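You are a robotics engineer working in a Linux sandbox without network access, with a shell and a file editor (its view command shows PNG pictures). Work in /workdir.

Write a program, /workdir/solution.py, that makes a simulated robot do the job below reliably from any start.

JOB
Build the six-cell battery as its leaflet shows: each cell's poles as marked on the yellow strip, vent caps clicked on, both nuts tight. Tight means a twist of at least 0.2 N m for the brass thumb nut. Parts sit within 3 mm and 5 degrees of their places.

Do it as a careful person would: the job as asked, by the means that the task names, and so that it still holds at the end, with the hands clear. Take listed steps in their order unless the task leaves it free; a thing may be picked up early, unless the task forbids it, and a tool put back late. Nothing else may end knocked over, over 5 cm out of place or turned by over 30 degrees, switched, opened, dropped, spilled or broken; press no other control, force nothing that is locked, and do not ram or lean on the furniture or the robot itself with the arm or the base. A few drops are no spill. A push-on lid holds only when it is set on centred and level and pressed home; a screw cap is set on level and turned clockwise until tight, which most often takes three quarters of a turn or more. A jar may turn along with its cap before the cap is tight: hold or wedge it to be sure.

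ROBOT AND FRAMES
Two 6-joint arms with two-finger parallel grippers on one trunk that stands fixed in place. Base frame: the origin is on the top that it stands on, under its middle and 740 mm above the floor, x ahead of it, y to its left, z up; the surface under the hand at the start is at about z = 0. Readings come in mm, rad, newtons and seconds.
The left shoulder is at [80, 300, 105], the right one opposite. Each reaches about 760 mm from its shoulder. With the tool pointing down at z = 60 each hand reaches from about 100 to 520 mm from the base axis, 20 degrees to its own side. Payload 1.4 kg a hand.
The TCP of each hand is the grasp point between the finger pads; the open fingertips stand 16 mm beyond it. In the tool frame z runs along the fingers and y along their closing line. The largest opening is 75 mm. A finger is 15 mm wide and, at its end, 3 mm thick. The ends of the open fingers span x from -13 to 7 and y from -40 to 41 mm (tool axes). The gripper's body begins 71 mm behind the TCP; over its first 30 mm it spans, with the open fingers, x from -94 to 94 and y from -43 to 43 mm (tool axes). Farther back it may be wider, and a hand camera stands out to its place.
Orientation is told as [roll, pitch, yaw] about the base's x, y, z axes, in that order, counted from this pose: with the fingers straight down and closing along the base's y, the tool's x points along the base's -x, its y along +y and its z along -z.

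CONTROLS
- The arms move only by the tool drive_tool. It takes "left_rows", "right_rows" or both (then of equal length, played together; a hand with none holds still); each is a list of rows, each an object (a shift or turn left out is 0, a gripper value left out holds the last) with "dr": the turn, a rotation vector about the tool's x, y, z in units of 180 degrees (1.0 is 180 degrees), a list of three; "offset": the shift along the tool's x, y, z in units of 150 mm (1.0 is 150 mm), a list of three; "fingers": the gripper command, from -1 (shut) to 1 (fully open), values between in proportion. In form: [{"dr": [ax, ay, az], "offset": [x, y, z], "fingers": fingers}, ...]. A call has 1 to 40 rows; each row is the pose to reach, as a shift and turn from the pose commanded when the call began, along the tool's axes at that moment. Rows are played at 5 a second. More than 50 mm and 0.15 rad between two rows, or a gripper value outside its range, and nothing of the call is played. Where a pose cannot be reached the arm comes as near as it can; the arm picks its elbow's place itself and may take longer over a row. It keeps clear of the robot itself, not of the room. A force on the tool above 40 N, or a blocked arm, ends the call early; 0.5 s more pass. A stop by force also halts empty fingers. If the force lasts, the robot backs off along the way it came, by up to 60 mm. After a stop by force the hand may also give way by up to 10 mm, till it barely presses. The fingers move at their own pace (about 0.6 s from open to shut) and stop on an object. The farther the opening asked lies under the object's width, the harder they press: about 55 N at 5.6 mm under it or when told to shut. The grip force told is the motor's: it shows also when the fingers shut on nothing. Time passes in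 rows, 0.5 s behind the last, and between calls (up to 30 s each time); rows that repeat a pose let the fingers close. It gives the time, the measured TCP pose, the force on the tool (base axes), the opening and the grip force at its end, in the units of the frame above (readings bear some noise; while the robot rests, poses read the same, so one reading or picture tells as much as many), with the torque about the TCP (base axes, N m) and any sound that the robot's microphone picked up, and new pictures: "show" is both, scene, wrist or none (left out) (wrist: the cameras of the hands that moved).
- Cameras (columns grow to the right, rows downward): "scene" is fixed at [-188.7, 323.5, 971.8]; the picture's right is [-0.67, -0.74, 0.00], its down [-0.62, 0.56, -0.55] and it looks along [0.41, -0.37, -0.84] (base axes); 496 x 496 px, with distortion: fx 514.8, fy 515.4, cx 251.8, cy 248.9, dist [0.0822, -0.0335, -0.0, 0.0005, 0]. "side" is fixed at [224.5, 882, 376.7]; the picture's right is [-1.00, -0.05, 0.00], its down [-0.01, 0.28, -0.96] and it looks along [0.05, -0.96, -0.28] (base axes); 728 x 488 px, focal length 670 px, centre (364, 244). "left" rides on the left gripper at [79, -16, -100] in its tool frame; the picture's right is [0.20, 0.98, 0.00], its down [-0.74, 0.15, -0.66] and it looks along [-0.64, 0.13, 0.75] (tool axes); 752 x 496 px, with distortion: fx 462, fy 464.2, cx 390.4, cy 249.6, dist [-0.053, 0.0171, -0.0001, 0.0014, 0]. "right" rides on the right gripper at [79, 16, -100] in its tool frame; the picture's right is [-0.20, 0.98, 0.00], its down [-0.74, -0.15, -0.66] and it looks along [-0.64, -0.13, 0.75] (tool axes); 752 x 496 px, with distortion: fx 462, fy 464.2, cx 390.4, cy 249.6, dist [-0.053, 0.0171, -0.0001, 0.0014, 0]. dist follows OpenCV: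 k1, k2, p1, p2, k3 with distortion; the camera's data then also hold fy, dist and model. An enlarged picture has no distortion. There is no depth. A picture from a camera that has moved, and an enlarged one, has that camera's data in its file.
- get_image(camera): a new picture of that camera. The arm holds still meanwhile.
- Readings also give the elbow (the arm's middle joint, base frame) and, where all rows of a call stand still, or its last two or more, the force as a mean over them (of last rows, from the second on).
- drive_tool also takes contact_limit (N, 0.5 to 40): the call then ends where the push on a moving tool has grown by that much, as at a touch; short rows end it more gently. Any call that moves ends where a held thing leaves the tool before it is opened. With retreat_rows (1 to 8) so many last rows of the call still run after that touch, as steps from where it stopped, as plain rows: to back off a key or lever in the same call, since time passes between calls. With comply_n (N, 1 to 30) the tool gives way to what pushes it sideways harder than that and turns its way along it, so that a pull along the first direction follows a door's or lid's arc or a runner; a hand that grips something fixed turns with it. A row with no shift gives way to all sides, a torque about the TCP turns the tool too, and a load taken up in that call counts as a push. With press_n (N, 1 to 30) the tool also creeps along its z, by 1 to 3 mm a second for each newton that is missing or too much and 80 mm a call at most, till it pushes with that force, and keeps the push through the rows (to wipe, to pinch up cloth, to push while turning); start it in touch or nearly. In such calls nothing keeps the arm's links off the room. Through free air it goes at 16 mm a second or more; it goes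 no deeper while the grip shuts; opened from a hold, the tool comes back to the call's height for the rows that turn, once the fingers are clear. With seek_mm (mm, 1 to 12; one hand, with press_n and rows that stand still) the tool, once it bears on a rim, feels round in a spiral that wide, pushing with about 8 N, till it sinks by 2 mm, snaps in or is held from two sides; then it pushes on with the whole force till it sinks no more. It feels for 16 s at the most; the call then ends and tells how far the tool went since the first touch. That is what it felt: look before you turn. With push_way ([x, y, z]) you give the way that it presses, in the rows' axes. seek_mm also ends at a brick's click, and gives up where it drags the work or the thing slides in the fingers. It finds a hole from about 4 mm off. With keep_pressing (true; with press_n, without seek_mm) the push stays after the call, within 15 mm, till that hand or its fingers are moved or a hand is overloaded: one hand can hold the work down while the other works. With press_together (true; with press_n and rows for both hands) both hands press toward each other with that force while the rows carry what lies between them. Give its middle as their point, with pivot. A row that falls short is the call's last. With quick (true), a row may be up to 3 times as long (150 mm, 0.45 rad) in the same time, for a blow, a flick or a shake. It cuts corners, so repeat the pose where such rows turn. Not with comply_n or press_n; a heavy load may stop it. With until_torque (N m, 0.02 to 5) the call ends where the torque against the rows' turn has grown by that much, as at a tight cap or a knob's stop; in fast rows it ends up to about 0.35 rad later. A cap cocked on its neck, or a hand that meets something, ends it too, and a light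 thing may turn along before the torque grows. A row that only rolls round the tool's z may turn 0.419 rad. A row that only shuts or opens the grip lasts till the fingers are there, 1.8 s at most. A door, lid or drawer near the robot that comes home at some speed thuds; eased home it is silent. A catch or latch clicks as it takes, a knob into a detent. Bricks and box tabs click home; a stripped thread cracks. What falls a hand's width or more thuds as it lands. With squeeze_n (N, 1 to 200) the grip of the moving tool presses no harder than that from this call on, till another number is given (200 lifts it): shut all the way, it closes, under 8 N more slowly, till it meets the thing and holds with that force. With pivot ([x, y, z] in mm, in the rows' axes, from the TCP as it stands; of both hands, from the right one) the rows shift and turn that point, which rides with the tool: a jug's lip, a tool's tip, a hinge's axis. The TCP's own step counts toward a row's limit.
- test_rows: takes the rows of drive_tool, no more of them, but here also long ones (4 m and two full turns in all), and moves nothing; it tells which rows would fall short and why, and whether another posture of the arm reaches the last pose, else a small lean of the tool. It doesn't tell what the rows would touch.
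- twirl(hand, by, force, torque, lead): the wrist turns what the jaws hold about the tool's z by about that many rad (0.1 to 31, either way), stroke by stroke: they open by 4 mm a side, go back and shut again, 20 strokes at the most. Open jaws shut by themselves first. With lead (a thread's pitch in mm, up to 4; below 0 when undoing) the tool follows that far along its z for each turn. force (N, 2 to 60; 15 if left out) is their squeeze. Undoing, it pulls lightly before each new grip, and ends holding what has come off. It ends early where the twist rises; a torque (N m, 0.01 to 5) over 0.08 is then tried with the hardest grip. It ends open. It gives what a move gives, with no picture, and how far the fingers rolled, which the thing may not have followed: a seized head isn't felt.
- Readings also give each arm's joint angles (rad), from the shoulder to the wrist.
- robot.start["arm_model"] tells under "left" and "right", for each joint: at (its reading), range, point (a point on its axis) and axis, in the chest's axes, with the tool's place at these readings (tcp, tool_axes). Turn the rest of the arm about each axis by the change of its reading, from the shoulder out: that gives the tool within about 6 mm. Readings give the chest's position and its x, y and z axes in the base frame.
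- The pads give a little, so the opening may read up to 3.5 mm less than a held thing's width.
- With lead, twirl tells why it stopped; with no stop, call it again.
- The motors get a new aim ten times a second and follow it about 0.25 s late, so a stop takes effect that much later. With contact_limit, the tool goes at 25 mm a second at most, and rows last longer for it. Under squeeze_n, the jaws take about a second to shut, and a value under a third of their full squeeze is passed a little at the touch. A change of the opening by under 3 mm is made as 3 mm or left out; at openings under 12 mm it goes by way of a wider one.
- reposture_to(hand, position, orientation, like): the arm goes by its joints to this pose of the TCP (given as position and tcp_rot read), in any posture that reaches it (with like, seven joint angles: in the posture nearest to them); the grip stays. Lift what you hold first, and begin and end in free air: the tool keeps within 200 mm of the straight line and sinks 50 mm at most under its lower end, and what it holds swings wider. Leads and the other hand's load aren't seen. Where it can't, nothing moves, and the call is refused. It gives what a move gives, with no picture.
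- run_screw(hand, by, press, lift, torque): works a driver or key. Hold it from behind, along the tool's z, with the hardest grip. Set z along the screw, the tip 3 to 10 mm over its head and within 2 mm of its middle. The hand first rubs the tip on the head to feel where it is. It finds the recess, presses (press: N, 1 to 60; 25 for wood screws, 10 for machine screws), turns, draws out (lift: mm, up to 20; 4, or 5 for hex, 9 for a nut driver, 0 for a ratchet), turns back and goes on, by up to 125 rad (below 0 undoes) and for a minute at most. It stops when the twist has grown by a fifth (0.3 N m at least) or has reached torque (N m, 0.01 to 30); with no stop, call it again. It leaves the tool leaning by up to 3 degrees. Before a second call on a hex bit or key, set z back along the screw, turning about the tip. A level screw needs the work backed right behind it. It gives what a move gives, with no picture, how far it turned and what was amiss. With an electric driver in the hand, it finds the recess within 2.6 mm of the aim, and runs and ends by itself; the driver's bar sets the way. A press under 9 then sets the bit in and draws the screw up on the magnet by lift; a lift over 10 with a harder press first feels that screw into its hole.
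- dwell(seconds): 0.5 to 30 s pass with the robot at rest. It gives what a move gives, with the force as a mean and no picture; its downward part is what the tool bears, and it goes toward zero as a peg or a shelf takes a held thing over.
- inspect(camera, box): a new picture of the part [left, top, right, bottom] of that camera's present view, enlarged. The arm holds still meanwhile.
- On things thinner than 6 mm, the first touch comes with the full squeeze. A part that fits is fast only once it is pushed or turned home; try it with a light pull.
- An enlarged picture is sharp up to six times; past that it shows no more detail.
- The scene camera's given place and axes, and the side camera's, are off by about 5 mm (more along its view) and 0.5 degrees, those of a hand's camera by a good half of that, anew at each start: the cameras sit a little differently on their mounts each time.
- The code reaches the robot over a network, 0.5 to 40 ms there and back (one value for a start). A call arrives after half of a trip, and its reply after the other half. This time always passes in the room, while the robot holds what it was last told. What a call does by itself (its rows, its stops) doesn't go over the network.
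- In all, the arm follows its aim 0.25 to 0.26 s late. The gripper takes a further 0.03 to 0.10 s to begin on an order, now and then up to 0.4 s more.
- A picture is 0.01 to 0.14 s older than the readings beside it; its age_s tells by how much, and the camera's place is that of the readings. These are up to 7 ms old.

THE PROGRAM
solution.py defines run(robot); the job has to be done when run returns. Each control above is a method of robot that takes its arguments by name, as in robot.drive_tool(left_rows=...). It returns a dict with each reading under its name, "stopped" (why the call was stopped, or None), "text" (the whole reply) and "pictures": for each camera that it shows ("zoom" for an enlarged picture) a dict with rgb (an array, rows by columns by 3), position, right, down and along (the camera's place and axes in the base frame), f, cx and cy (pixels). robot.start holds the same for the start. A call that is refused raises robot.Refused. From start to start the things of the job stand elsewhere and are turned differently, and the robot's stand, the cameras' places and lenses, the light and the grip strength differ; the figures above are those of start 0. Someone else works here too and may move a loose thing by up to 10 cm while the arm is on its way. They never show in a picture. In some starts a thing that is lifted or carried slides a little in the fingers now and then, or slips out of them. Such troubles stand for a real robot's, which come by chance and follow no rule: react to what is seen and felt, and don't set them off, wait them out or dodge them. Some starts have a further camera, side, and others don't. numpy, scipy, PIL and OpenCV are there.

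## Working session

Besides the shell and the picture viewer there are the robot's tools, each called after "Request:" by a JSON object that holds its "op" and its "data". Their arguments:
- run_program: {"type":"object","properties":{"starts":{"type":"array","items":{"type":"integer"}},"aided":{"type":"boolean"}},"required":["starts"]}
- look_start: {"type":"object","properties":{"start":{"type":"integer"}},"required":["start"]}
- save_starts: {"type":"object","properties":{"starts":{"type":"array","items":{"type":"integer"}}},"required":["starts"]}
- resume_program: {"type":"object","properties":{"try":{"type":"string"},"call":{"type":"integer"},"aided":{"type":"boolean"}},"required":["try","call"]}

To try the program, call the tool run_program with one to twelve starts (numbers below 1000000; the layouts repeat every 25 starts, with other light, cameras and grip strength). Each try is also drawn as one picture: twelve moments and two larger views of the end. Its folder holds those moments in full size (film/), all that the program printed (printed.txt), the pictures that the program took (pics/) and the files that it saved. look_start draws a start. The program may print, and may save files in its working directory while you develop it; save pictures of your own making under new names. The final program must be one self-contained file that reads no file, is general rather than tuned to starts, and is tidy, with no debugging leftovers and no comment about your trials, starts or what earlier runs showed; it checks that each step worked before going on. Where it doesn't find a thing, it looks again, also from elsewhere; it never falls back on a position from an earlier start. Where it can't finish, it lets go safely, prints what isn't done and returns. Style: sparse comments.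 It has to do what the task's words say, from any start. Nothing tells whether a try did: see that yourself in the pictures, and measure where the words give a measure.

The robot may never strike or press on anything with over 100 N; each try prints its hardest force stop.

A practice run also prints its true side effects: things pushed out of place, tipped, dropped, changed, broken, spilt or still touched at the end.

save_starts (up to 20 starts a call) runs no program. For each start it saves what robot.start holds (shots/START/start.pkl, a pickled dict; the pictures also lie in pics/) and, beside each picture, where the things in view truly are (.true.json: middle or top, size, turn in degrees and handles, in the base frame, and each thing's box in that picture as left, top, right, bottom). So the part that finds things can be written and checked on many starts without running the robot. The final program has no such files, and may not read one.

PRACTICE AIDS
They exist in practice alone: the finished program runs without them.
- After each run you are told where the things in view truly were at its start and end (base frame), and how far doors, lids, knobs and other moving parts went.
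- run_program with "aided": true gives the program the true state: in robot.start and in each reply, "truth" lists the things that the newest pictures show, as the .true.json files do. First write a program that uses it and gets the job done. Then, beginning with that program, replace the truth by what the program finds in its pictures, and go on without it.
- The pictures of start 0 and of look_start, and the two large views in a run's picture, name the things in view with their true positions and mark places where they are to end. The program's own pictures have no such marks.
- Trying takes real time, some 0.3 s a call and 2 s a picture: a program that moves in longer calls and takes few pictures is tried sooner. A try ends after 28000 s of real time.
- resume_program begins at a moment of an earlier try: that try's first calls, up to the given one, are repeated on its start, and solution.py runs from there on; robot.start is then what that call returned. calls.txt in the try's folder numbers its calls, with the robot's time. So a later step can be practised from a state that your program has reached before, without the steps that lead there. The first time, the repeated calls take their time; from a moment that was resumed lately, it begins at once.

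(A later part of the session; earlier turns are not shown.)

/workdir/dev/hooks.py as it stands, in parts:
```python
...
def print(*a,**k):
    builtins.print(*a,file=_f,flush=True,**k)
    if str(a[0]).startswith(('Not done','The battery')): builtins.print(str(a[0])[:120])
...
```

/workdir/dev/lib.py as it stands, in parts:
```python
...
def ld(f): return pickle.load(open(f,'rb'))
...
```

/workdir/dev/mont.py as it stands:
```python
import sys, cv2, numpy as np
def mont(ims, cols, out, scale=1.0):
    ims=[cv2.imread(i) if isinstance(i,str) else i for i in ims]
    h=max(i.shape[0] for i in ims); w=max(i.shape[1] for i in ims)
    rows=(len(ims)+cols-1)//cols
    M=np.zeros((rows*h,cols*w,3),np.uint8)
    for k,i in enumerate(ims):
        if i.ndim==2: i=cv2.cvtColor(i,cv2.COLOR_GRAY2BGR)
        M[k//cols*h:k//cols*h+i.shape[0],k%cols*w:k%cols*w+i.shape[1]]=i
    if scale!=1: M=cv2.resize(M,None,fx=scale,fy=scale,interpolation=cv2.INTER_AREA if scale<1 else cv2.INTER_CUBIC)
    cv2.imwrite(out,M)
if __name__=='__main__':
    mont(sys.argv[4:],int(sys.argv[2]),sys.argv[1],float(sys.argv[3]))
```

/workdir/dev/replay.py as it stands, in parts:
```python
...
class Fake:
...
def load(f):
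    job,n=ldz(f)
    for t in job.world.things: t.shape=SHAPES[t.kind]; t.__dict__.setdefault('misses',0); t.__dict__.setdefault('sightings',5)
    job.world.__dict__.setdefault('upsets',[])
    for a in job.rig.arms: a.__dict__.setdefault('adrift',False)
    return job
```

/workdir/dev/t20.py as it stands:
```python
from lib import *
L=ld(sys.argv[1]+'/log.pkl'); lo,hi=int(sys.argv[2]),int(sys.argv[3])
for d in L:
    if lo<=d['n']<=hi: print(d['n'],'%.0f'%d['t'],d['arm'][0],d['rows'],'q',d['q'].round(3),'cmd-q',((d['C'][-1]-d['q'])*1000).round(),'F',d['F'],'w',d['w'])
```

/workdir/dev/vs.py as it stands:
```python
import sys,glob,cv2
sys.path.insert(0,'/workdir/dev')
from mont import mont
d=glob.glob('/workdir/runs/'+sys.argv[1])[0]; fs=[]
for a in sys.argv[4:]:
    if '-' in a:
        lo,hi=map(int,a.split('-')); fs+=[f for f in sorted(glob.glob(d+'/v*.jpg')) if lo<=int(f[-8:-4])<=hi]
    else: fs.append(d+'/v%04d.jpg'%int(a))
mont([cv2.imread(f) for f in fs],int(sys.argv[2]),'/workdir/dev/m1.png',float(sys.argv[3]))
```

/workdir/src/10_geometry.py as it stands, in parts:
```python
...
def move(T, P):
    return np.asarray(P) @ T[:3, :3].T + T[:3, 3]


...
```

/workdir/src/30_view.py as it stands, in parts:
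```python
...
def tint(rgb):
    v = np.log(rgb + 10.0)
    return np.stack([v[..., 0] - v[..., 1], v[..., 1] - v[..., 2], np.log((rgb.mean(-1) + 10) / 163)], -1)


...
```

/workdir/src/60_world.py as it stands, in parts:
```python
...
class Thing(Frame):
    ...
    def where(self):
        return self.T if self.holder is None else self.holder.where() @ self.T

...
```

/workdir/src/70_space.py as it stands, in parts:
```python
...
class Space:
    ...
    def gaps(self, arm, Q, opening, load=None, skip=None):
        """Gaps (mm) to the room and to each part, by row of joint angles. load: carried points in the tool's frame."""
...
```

```bash
cd /workdir; grep -v "^   look\|^   settle" runs/030_start2/log.txt | cut -c1-220 | head -150
```

```text
RECOVER 41 0 [('right', array([253., -68., 190.]), 0.0)]
   forget cell [256.56 -65.09 105.47]
   forget cell [345.36   7.65   0.01]
   found cell [322. -52.] z 26 up [ 0. -1.  0.] 0.62 call 45
   found cell [388.  58.] z 16 up [ 1.  0. -0.] 0.76 call 49
ADVANCE 49 t=85 cpu=10 done 0 things 22
  choose 49-49 1.1s cost 1.5 right cell at [ 243. -188.] -> ['cell 1', 'cell 3', 'cell 5']
   found link [ 516. -438.] z 11 up [-0. -0.  1.] 0.88 call 51
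   forget link [ 513.68 -437.33    0.01]
  hold 55-55 0.0s w 51.7 q [ 0.56 -0.35  2.26  0.97 -0.1  -0.28]
  take 49-57 2.0s w 51.7 in hand [20.54 -0.29 81.32] [-0.25  0.   -0.97]
  insert 61-70 0.9s cell 1 True off [ 0.62 -1.67  0.69  0.11] rel [-0.5  -0.39 -1.66] F [ 1.4 -0.3  1. ] q [0.54 0.2  1.72 1.11 0.21 1.16]
  check 73-75 0.3s cell 1 off [ 0.27 -1.31  0.16  0.07] rel [ 0.04 -0.27 -1.31]
ADVANCE 75 t=129 cpu=15 done 1 things 22
  choose 75-75 1.1s cost 1.7 right cell at [478.  19.] -> ['cell 3', 'cell 5']
  hold 85-85 0.0s w 31.7 q [0.6  0.71 1.05 0.96 0.32 0.66]
  take 75-87 2.2s w 31.7 in hand [38.82  0.13 73.72] [-0.5  -0.   -0.87]
  insert 91-103 1.2s cell 3 True off [ 0.53 -0.85  0.37  0.26] rel [ 0.53 -0.01 -0.85] F [0.1 0.  0.8] q [ 0.31 -0.15  2.11  0.67 -0.12 -0.15]
  check 106-108 0.3s cell 3 off [ 0.81 -0.67  0.6   0.06] rel [-0.48 -0.65 -0.67]
ADVANCE 108 t=172 cpu=21 done 2 things 22
  choose 108-108 1.2s cost 1.9 right cell at [ 146. -102.] -> ['cell 5']
   found cap [368. 664.] z 8 up [ 0. -0.  1.] 0.76 call 110
  hold 115-115 0.0s w 51.7 q [ 1.22 -0.34  2.24  0.97  0.05  0.3 ]
  take 108-117 2.1s w 51.7 in hand [18.46 -0.3  82.16] [-0.25  0.   -0.97]
  insert 121-127 0.8s cell 5 True off [ 0.53 -1.93  1.06  0.3 ] rel [-0.19  0.48 -1.93] F [0.8 0.1 1.3] q [ 0.02  0.13  1.79  1.18 -0.3  -1.44]
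  check 130-133 0.7s cell 5 off [ 0.48 -1.27  0.5   0.28] rel [-0.14 -0.47 -1.27]
ADVANCE 133 t=211 cpu=27 done 3 things 23
  choose 133-133 1.1s cost 2.8 right cell at [ 216. -315.] -> ['cell 2', 'cell 4', 'cell 6']
  hold 139-139 0.0s w 51.7 q [-0.14 -0.61  2.39  1.1  -0.14 -0.41]
  take 133-141 1.6s w 51.7 in hand [20.91 -0.36 81.9 ] [-0.27  0.   -0.96]
  insert 145-151 0.6s cell 2 True off [ 0.63 -0.74  0.28  0.05] rel [-0.34 -0.53 -0.74] F [2.2 1.4 2.7] q [0.4  0.14 1.78 1.13 0.24 1.31]
  check 154-156 0.3s cell 2 off [ 0.56 -1.07  0.16  0.04] rel [-0.52  0.21 -1.07]
ADVANCE 156 t=246 cpu=32 done 4 things 23
  choose 156-156 2.3s cost -5.6 right cell at [270. -47.] -> [('a free spot', 127.0, -52.0, 90)]
  hold 162-162 0.0s w 31.7 q [ 0.99  0.09  2.11  0.64 -0.48 -1.  ]
  take 156-164 1.4s w 31.7 in hand [17.01 -0.41 -1.72] [-0.87  0.    0.5 ]
  route 164-164 0.5s margin 13
   STOP 165 stopped in row 4 (right hand): the held thing left the tool; the commanded pose is now the measured one
   SOUND 165 heard: thud
Trying again: the right arm was stopped: stopped in row 4 (right hand): the held thing left the tool; the commanded pose is now the measured one
RECOVER 165 263.1 [('right', array([268., -54., 172.]), 0.0)]
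   forget cell [252.37 -55.32 164.86]
   found cell [270. -49.] z 26 up [ 0. -1. -0.] 0.74 call 171
ADVANCE 173 t=280 cpu=44 done 4 things 23
  choose 173-173 3.4s cost -8.7 right cell at [220. -68.] -> [('a free spot', 251.0, -3.0, 10)]
  route 175-175 0.3s margin 13
  hold 180-180 0.0s w 31.7 q [ 0.76  0.65  1.4   1.3   0.09 -0.38]
  take 173-182 1.5s w 31.7 in hand [72.83 -0.22 31.94] [-0.95  0.   -0.32]
   STOP 183 stopped in row 14 (right hand): the held thing left the tool; the commanded pose is now the measured one
Trying again: the right arm was stopped: stopped in row 14 (right hand): the held thing left the tool; the commanded pose is now the measured one
RECOVER 183 303.6 [('right', array([182., -26., 157.]), 0.0)]
   forget cell [176.13 -26.98  78.21]
ADVANCE 205 t=367 cpu=77 done 4 things 22
  choose 205-205 5.4s cost -10.5 left cell at [355.  15.] -> [('a free spot', 270.0, 0.0, 0)]
  hold 213-213 0.0s w 51.7 q [-0.39  0.8   1.3   1.26 -0.5   1.17]
  take 205-215 0.9s w 51.7 in hand [40.75  0.12 31.82] [-0.86 -0.   -0.51]
  check 223-225 0.3s a free spot off [0. 0. 0. 0.] rel [0. 0. 0.]
ADVANCE 225 t=409 cpu=84 done 4 things 22
  choose 225-225 0.2s cost 2.8 right cell at [270.   0.] -> ['cell 4', 'cell 6']
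   forget cell [270.   0.   0.]
Trying again: the cell does not lie as it did
RECOVER 228 416.6 [('right', array([219., -12., 171.]), 74.1)]
ADVANCE 230 t=423 cpu=99 done 4 things 21
   found cell [199. -13.] z 16 up [-1.  0. -0.] 0.71 call 234
  choose 234-234 2.4s cost -11.1 right cell at [249.   6.] -> [('a free spot', 127.0, -6.0, 10)]
  hold 241-241 0.0s w 51.7 q [ 1.27  0.02  2.24  0.51 -0.42 -0.85]
  take 234-243 1.2s w 51.7 in hand [-39.77   0.12  34.2 ] [ 0.87 -0.   -0.49]
  check 251-253 0.4s a free spot off [ 5.16 -1.97  9.99  5.7 ] rel [ 3.47 -3.82 -1.97]
ADVANCE 253 t=479 cpu=111 done 4 things 22
  choose 253-253 0.2s cost 3.1 right cell at [127.  -1.] -> ['cell 4', 'cell 6']
  hold 259-259 0.0s w 51.7 q [1.39 0.08 1.88 1.06 0.23 1.19]
  take 253-261 0.9s w 51.7 in hand [19.93  0.45 81.49] [-0.27 -0.   -0.96]
  insert 265-271 0.5s cell 4 True off [ 1.04 -1.09  0.13  0.05] rel [ 0.4  -0.96 -1.09] F [ 1.6  0.  -0.3] q [0.13 0.12 1.81 1.19 0.24 1.58]
  check 274-276 0.3s cell 4 off [ 0.45 -0.79  0.42  0.05] rel [-0.45  0.04 -0.79]
ADVANCE 276 t=523 cpu=122 done 5 things 22
   forget cap [369.16 664.86   0.  ]
  route 294-294 0.3s margin 13
  route 295-295 0.4s margin 13
   found cap [374. 672.] z 8 up [-0. -0.  1.] 0.62 call 305
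Trying again: no cell is to be found
RECOVER 323 670.7 [('right', array([ 115., -148.,  193.]), 39.8)]
ADVANCE 325 t=672 cpu=188 done 5 things 22
   forget cap [373.97 673.5    0.  ]
Trying again: no cell is to be found
RECOVER 371 805.3 [('left', array([317., 485., 219.]), 39.8)]
ADVANCE 373 t=809 cpu=262 done 5 things 21
Trying again: no cell is to be found
RECOVER 422 1015.5 [('left', array([128.,  95., 187.]), 39.8)]
Traceback (most recent call last):
  File "solution.py", line 2489, in play
    try: job.build()
         ~~~~~~~~~^^
  File "solution.py", line 2355, in build
    self.insist(self.advance, 9)
    ~~~~~~~~~~~^^^^^^^^^^^^^^^^^
  File "solution.py", line 2340, in insist
    return step()
  File "solution.py", line 2416, in <lambda>
    old=getattr(cls,name); setattr(cls,name,lambda s,*a,**k:f(old,s,*a,**k))
                                                            ~^^^^^^^^^^^^^^
  File "solution.py", line 2474, in _
    if D.n>D.most: raise SystemError('too long')
                   ^^^^^^^^^^^^^^^^^^^^^^^^^^^^^
SystemError: too long

END 424 1016.7 real 964
```

View /workdir/runs/030_start2/film.png

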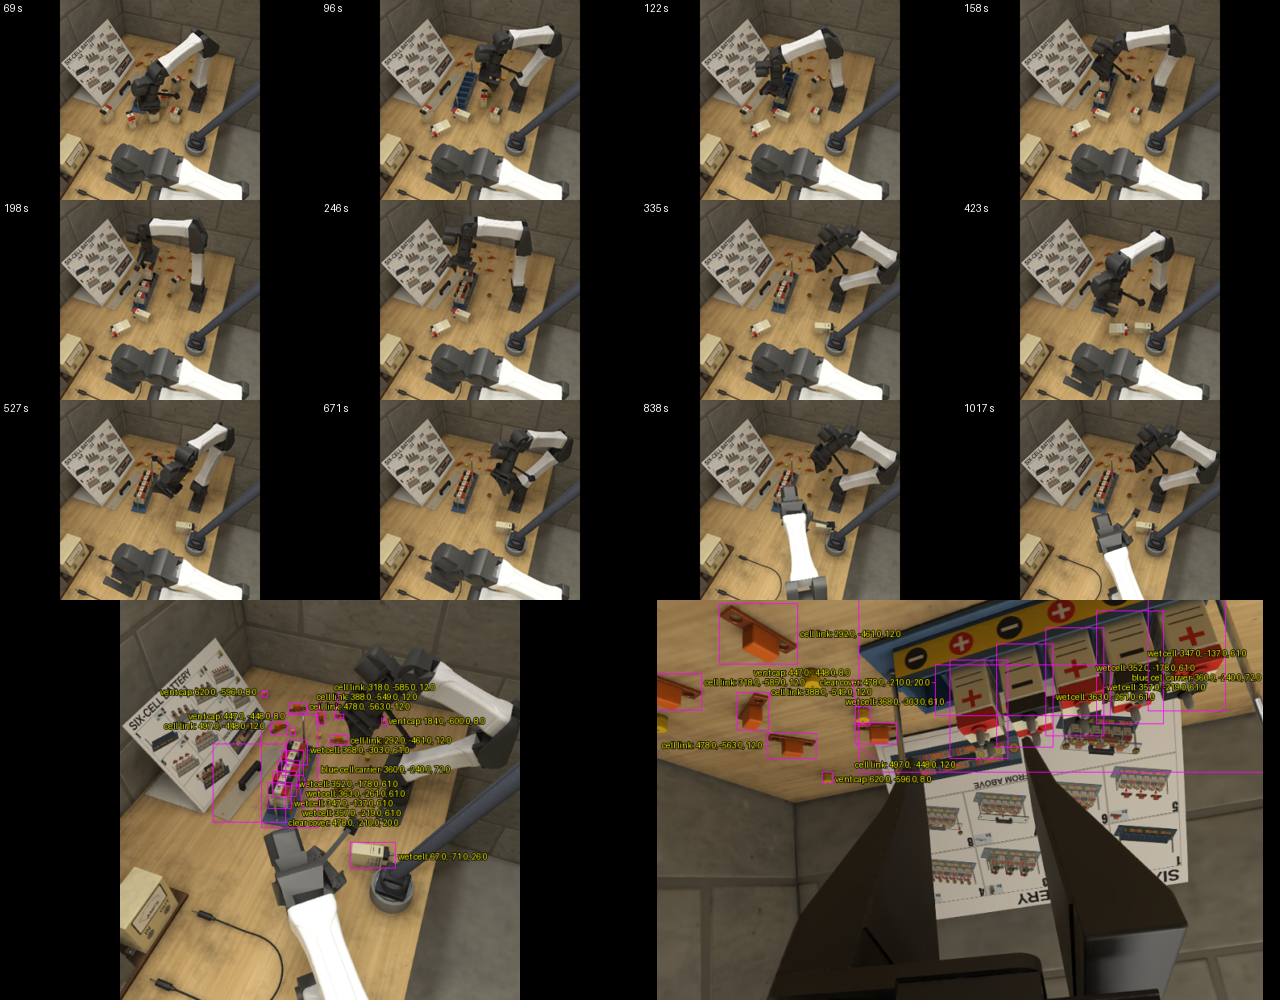

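```bash
cd /workdir; python3 dev/vs.py 030_start2 4 0.55 157-230; (cd dev; python3 t20.py ../runs/030_start2 160 184) | cut -c1-200; sed -n '/^ADVANCE 205/,/^ADVANCE 230/p' runs/030_start2/log.txt | cut -c1-160
```

```text
161 257 r 6 q [ 0.99  0.09  2.11  0.64 -0.48 -1.  ] cmd-q [ 8. 11. 12. -9.  6.  5.] F [-0.9  0.6  2. ] w 53.8
162 258 r 4 q [ 0.99  0.09  2.11  0.64 -0.48 -1.  ] cmd-q [ 7. 10. 13. -8.  6.  5.] F [-0.3 -1.2  3.4] w 31.7
163 261 r 9 q [ 0.98  0.03  1.72  1.11 -0.47 -0.99] cmd-q [  0. -15. -37.   7. -12.   8.] F [-0.3 -0.6 -4.8] w 31.7
165 263 r 26 q [ 0.96 -0.17  1.82  1.   -0.35 -0.82] cmd-q [ -38. -558.  438.  175.  708. 1514.] F [0.9 1.6 1.9] w 0.0
166 264 r 1 q [ 0.97 -0.17  1.82  1.   -0.34 -0.81] cmd-q [-1. -8. -4.  4. -7. -4.] F [ 0.4  0.7 -0.5] w 0.0
167 265 r 2 q [ 0.97 -0.17  1.82  1.   -0.35 -0.81] cmd-q [-3. -8. -4.  4. -6. -3.] F [ 0.1 -0.1  0.8] w 40.0
168 266 r 3 q [ 0.96 -0.16  1.77  1.05 -0.34 -0.81] cmd-q [  0.   9. -13.  12.  -5.  -4.] F [-0.9 -2.4 -2.1] w 40.0
170 276 r 19 q [ 0.39  0.47  1.15  1.41  0.45 -1.8 ] cmd-q [ -6.  19. -14.   9.  15. -11.] F [-4.1 -0.6 -1.9] w 40.0
172 280 r 9 q [ 0.65 -0.02  1.47  1.39  0.12 -1.82] cmd-q [  8. -10.   1.  -2. -13. -11.] F [1.7 0.9 3. ] w 40.0
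174 288 r 18 q [ 0.76  0.45  1.26  1.49  0.08 -0.38] cmd-q [  4.  20. -17.  10.  -6.  14.] F [-3.1 -2.8 -1.1] w 54.1
176 293 r 15 q [ 0.76  0.62  1.27  1.47  0.08 -0.38] cmd-q [ -7.  17. -12.   8.  -8.  14.] F [-3.3 -2.1 -1.4] w 54.1
178 295 r 6 q [ 0.76  0.65  1.4   1.31  0.08 -0.38] cmd-q [-2. 21.  8. -5.  1.  9.] F [-0.2 -0.4  1.2] w 54.1
179 296 r 2 q [ 0.76  0.65  1.4   1.3   0.09 -0.38] cmd-q [-2. 12. 11. -8. 12.  6.] F [-0.3  1.1  1.7] w 54.1
180 297 r 4 q [ 0.76  0.65  1.4   1.3   0.09 -0.38] cmd-q [-1. 12. 11. -8. 11.  5.] F [2.8 0.9 3.5] w 31.7
181 300 r 10 q [ 0.75  0.33  1.27  1.46  0.08 -0.38] cmd-q [ -5. -35. -14.  13.   1.   0.] F [ 1.6  1.  -3.5] w 31.7
183 304 r 14 q [ 1.63 -0.27  2.14  0.84 -1.06 -1.11] cmd-q [  6.  -7.   3. -13. -19. -11.] F [1.  0.5 0.6] w 0.0
184 304 r 1 q [ 1.63 -0.27  2.14  0.84 -1.06 -1.11] cmd-q [ 1.  0. -2.  6. -1. -2.] F [0.5 0.2 0. ] w 0.0
ADVANCE 205 t=367 cpu=77 done 4 things 22
  choose 205-205 5.4s cost -10.5 left cell at [355.  15.] -> [('a free spot', 270.0, 0.0, 0)]
   look 208 W cel=91
   look 210 W cel=89
   settle 210 0 [-1.5  0.5 -0.2  0.3  0.4 -0.1] -> [-1.5  0.5 -0.2  0.3  0.4 -0.1] True
   settle 211 1 [-0.2  0.8 -1.2  0.2  0.3  0. ] -> [-0.5  0.3 -0.7  0.   0.4  0. ] True
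  hold 213-213 0.0s w 51.7 q [-0.39  0.8   1.3   1.26 -0.5   1.17]
   look 215 W cel=69 cov=73
  take 205-215 0.9s w 51.7 in hand [40.75  0.12 31.82] [-0.86 -0.   -0.51]
   look 217 W cel!35 car=75 cov=84 cel=76 cel=77
   look 219 W car=78 cel!38 cov=80
   look 225 W nut!24
  check 223-225 0.3s a free spot off [0. 0. 0. 0.] rel [0. 0. 0.]
ADVANCE 225 t=409 cpu=84 done 4 things 22
  choose 225-225 0.2s cost 2.8 right cell at [270.   0.] -> ['cell 4', 'cell 6']
   forget cell [270.   0.   0.]
   look 228 W car=67 cov=75 cel=80 cel=81 cel!4 cel=83 cel!0 cel=43 nut!22 nut!37
Trying again: the cell does not lie as it did
RECOVER 228 416.6 [('right', array([219., -12., 171.]), 74.1)]
   look 230 W car=65 cov=77 cel=77 cel=84 cel=85 cel!66 cel=46 cel=44 nut!20 nut!33
ADVANCE 230 t=423 cpu=99 done 4 things 21
```

View /workdir/dev/m1.png

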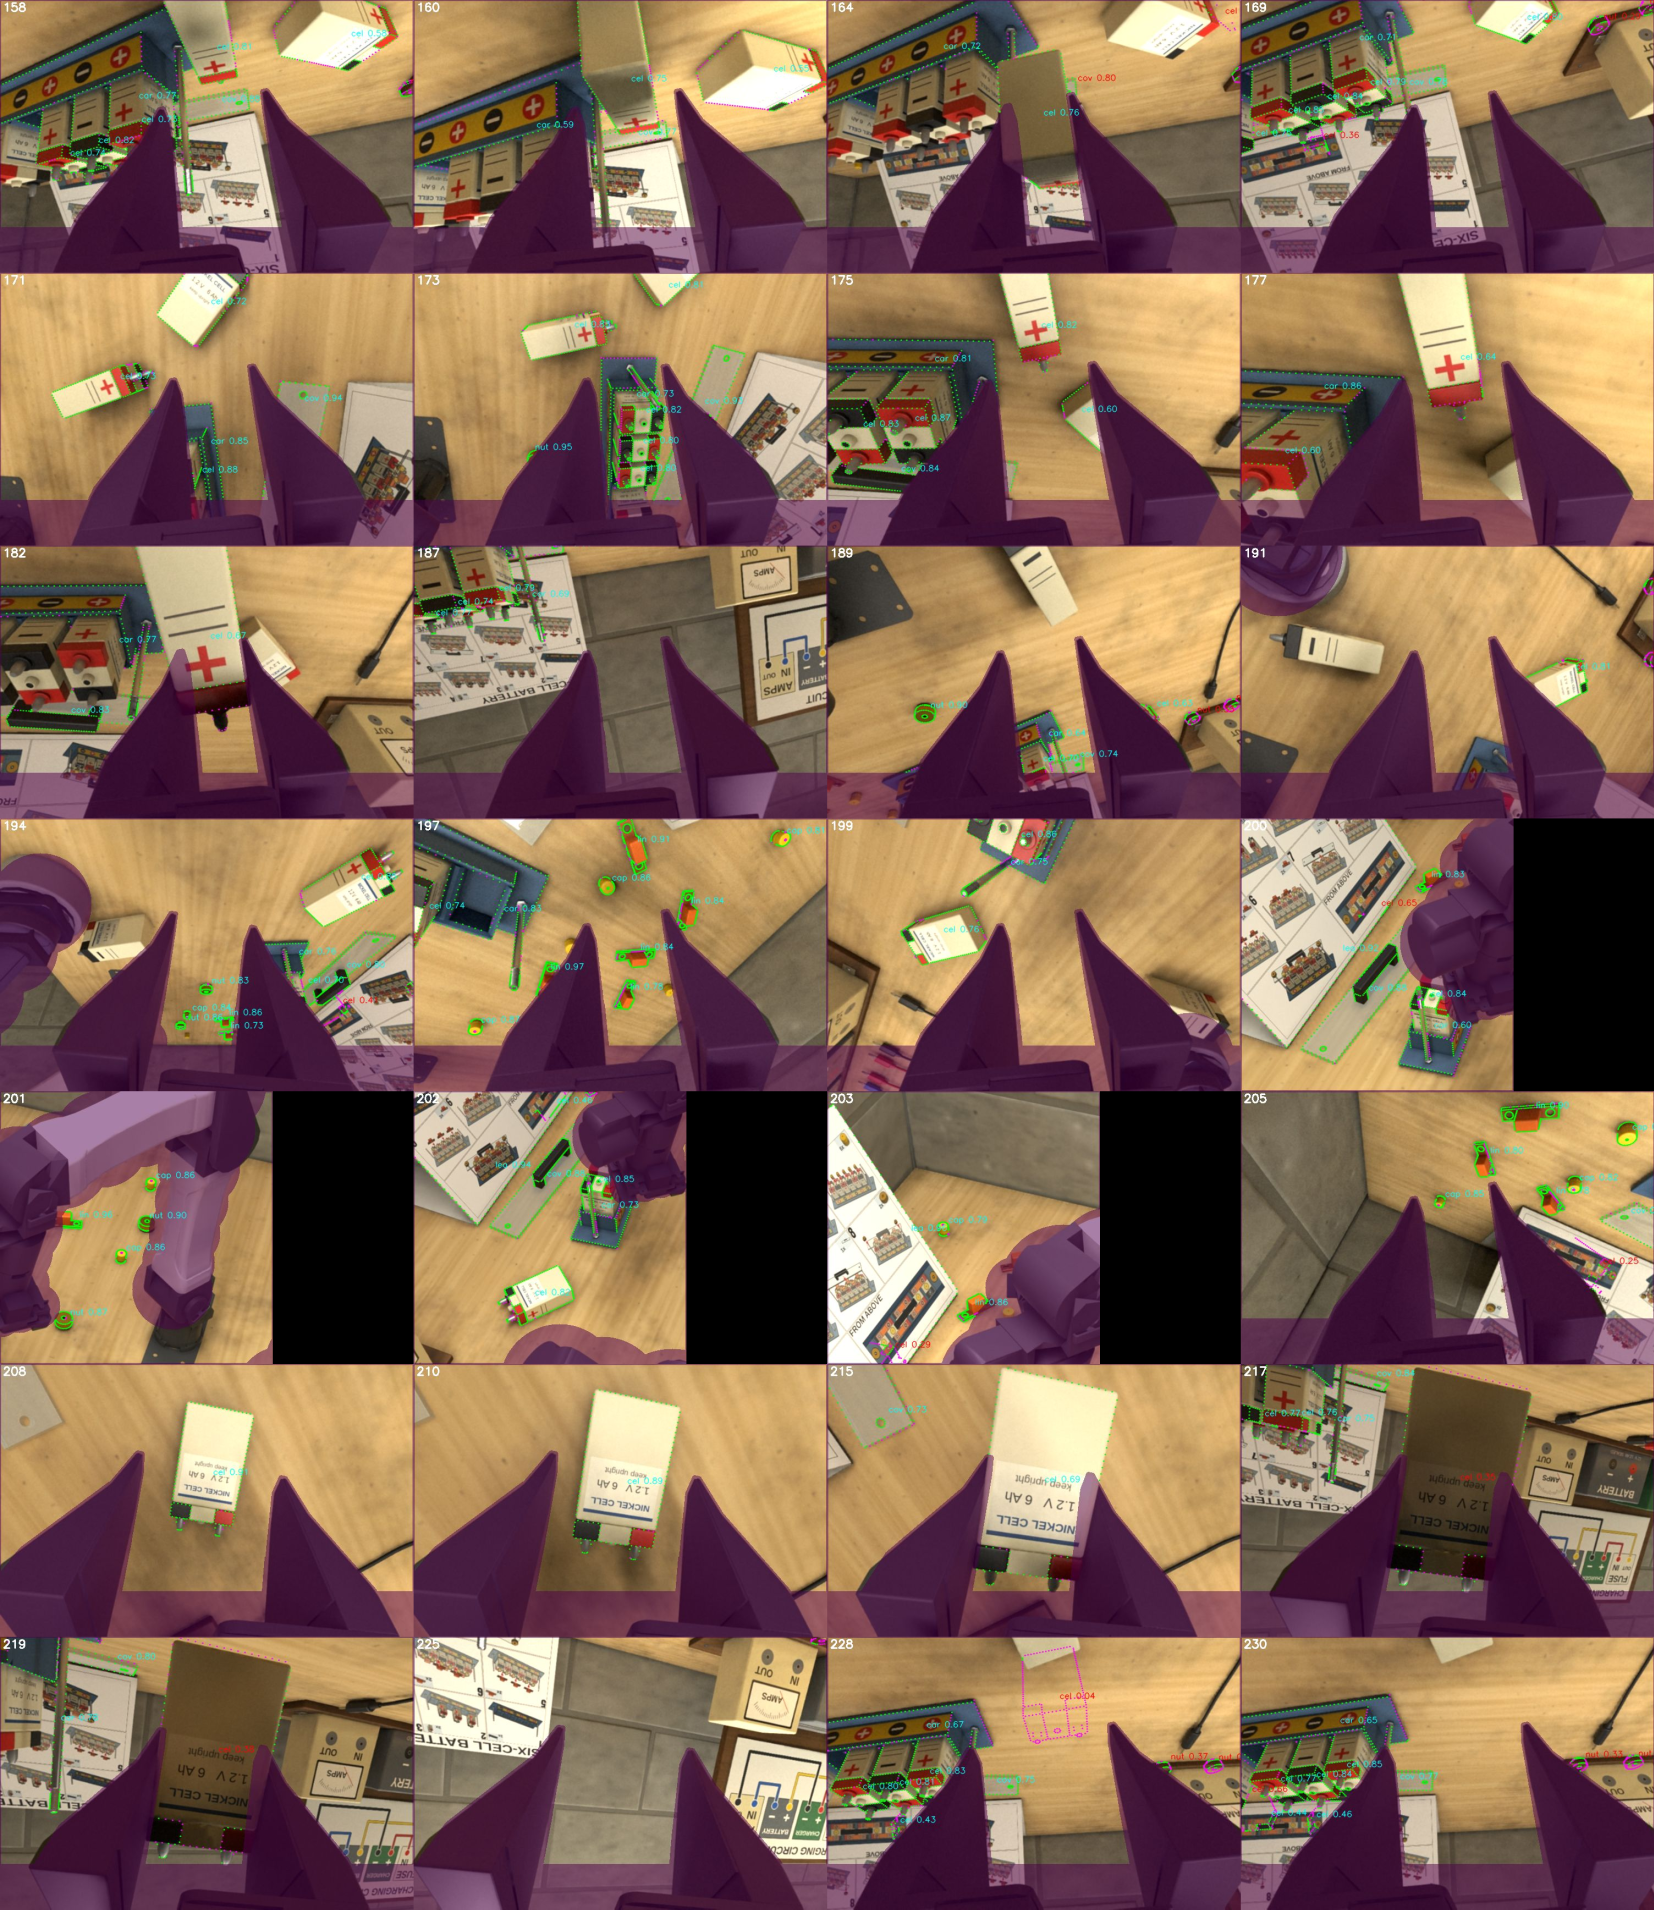

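```bash
cd /workdir/dev; cat > t31.py <<'E'
from replay import *
d='../runs/030_start2'; log=ld(d+'/log.pkl')
for n in (165,183):
    job=load(d+'/job%04d.pkl'%n); a=job.rig.arms[1]; e=[l for l in log if l['n']==n][0]
    sh=a.held.shape; dense=np.stack(np.meshgrid(*[np.linspace(x,y,2+int((y-x)/5)) for x,y in zip(sh.lo,sh.hi)]),-1).reshape(-1,3)
    names=['own','table','walls','clutter','other','pole']
    for q in np.linspace(e['q0'],e['q'],8):
        g=job.space.gaps(a,q,32,move(a.held.T,dense))[0]; T=a.where(q)@a.held.T
        print(n,g.argmin(),g.min().round(1),'cell mid',move(T,sh.middle).round(),'up',T[2,:3],'tool z',a.where(q)[:3,2],'y',a.where(q)[:3,1])
job=load(d+'/job0225.pkl'); a=job.rig.arms[0]
for l in log:
    if 212<l['n']<226: print(l['n'],l['rows'],a.where(l['q'])[:3,3].round(),a.where(l['q'])[:3,2],a.where(l['q'])[:3,1],l['w'],l['F'])
E
python3 t31.py; cat ../runs/030_start2/calls.txt | sed -n 160,186p
```

```text
165 7 9.9 cell mid [322. -54. 139.] up [ 0.02 -1.   -0.01] tool z [ 0.49 -0.05 -0.87] y [ 0.07  1.   -0.01]
165 7 11.8 cell mid [319. -54. 143.] up [-0.   -1.   -0.01] tool z [ 0.49 -0.02 -0.87] y [0.05 1.   0.01]
165 7 13.5 cell mid [317. -53. 147.] up [-0.02 -1.   -0.01] tool z [ 0.49  0.01 -0.87] y [0.02 1.   0.03]
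165 7 15.4 cell mid [315. -52. 150.] up [-0.04 -1.   -0.  ] tool z [ 0.49  0.04 -0.87] y [-0.    1.    0.05]
165 7 17.5 cell mid [312. -51. 154.] up [-0.06 -1.    0.  ] tool z [ 0.49  0.07 -0.87] y [-0.03  1.    0.07]
165 7 19.9 cell mid [310. -51. 158.] up [-0.08 -1.    0.01] tool z [ 0.5   0.1  -0.86] y [-0.05  0.99  0.09]
165 7 22.6 cell mid [307. -50. 162.] up [-0.1  -0.99  0.01] tool z [ 0.5   0.13 -0.86] y [-0.08  0.99  0.11]
165 7 25.4 cell mid [305. -50. 166.] up [-0.12 -0.99  0.02] tool z [ 0.5   0.16 -0.85] y [-0.11  0.99  0.13]
183 0 40.0 cell mid [272. -50. 152.] up [-0.11 -0.93  0.34] tool z [-0.02  0.12 -0.99] y [-0.36  0.92  0.12]
183 0 40.0 cell mid [255. -45. 142.] up [ 0.   -0.9   0.44] tool z [ 0.13  0.05 -0.99] y [-0.38  0.93 -0.  ]
183 0 40.0 cell mid [240. -41. 134.] up [ 0.09 -0.83  0.55] tool z [ 0.28  0.02 -0.96] y [-0.37  0.92 -0.09]
183 0 40.0 cell mid [228. -37. 129.] up [ 0.15 -0.73  0.67] tool z [ 0.43  0.02 -0.9 ] y [-0.35  0.93 -0.15]
183 0 40.0 cell mid [217. -34. 125.] up [ 0.17 -0.61  0.78] tool z [ 0.57  0.05 -0.82] y [-0.32  0.93 -0.17]
183 5 37.2 cell mid [206. -30. 124.] up [ 0.15 -0.47  0.87] tool z [ 0.68  0.11 -0.72] y [-0.3   0.94 -0.14]
183 5 20.8 cell mid [195. -27. 126.] up [ 0.09 -0.32  0.94] tool z [ 0.78  0.18 -0.6 ] y [-0.28  0.96 -0.08]
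183 5 10.5 cell mid [185. -25. 130.] up [-0.01 -0.16  0.99] tool z [ 0.84  0.26 -0.47] y [-0.29  0.96  0.01]
213 4 [386.  56.  23.] [-0.31 -0.39 -0.87] [-0.78  0.62 -0.01] 51.7 [-0.3  0.6  1.5]
214 9 [386.  59. 134.] [-0.2  -0.43 -0.88] [-0.78  0.62 -0.12] 51.7 [ 0.1 -0.7 -4.5]
216 22 [180. -13. 118.] [ 0.83  0.17 -0.53] [-0.21  0.98 -0.01] 51.7 [ 0.3  0.4 -1.8]
218 13 [259.   0.  82.] [ 0.84  0.17 -0.52] [-0.19  0.98  0.01] 51.7 [-0.9  2.6 17.6]
220 7 [260.  -1.  82.] [ 0.84  0.15 -0.52] [-0.18  0.98 -0.  ] 51.7 [ 0.3  4.5 22.8]
221 1 [260.   0.  83.] [ 0.84  0.15 -0.52] [-0.18  0.98 -0.  ] 51.7 [ 1.6 -0.2  4.3]
222 2 [260.   0.  83.] [ 0.84  0.16 -0.52] [-0.18  0.98 -0.  ] 66.8 [0.2 1.  2.1]
223 7 [261.   2. 134.] [ 0.83  0.16 -0.53] [-0.19  0.98  0.01] 66.8 [-0.1  0.  -2.2]
224 7 [262.   2. 201.] [ 0.84  0.17 -0.52] [-0.19  0.98  0.01] 66.8 [ 0.   3.4 -2.3]
160 254.8 s get_image
161 256.8 s drive_tool
162 258.3 s drive_tool
163 260.7 s drive_tool
164 260.7 s get_image
165 263.1 s drive_tool
166 263.9 s drive_tool
167 265.2 s drive_tool
168 266.3 s drive_tool
169 266.3 s get_image
170 275.5 s drive_tool
171 275.5 s get_image
172 280.4 s drive_tool
173 280.4 s get_image
174 288.5 s drive_tool
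175 288.5 s get_image
176 292.7 s drive_tool
177 292.7 s get_image
178 294.8 s drive_tool
179 295.7 s drive_tool
180 297.2 s drive_tool
181 299.7 s drive_tool
182 299.7 s get_image
183 303.6 s drive_tool
184 304.4 s drive_tool
185 305.5 s drive_tool
186 306.8 s drive_tool
```

```bash
cd /workdir/dev; cat > t32.py <<'E'
from replay import *
d='../runs/030_start2'; job=load(d+'/job0205.pkl'); F=Fake(d); print(sorted(F.files)[:80]); 
import os
print(len(F.files))
E
python3 t32.py; ls ../runs/030_start2/pics | head -8; ls ../runs/030_start2/pics | wc -l; python3 - <<'E'
from lib import *
for n,pts in ((217,[(420,100),(420,250),(400,200),(470,60)]),(219,[(420,100),(420,200),(400,60)]),(164,[(380,150),(380,250)]),(160,[(380,60),(390,160)])):
    im=cv2.imread('../runs/030_start2/v%04d.jpg'%n)[:,:,::-1].astype(float)
    print(n,[tint(im[v-3:v+4,u-3:u+4].mean((0,1))) for u,v in pts])
E
python3 vs.py 030_start2 2 1 110,305 2>/dev/null || echo; cat vs.py
```

```text
[45, 47, 49, 51, 53, 57, 59, 61, 65, 70, 74, 77, 79, 87, 89, 91, 94, 100, 103, 107, 110, 112, 117, 119, 121, 123, 127, 131, 133, 135, 137, 141, 143, 145, 148, 151, 155, 158, 160, 164, 169, 171, 173, 175, 177, 182, 187, 189, 191, 194, 197, 199, 200, 201, 202, 203, 205, 208, 210, 215, 217, 219, 225, 228, 230, 232, 234, 236, 238, 243, 245, 247, 253, 255, 257, 261, 263, 265, 268, 271]
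171
057_right.json
057_right.png
060_right.json
060_right.png
063_right.json
063_right.png
066_right.json
066_right.png
342
217 [array([ 0.22,  0.48, -0.91]), array([ 0.17,  0.39, -0.99]), array([ 0.34,  0.37, -0.77]), array([ 0.23,  0.44, -0.79])]
219 [array([ 0.26,  0.55, -0.75]), array([ 0.42,  0.48, -0.69]), array([ 0.25,  0.49, -0.81])]
164 [array([ 0.16,  0.4 , -0.42]), array([ 0.18,  0.45, -0.52])]
160 [array([ 0.17,  0.42, -0.18]), array([ 0.1 ,  0.31, -0.62])]

import sys,glob,cv2
sys.path.insert(0,'/workdir/dev')
from mont import mont
d=glob.glob('/workdir/runs/'+sys.argv[1])[0]; fs=[]
for a in sys.argv[4:]:
    if '-' in a:
        lo,hi=map(int,a.split('-')); fs+=[f for f in sorted(glob.glob(d+'/v*.jpg')) if lo<=int(f[-8:-4])<=hi]
    else: fs.append(d+'/v%04d.jpg'%int(a))
mont([cv2.imread(f) for f in fs],int(sys.argv[2]),'/workdir/dev/m1.png',float(sys.argv[3]))
```

```bash
cd /workdir/dev; python3 vs.py 030_start2 2 1 110-110 305-305
```

```text
(no output)
```

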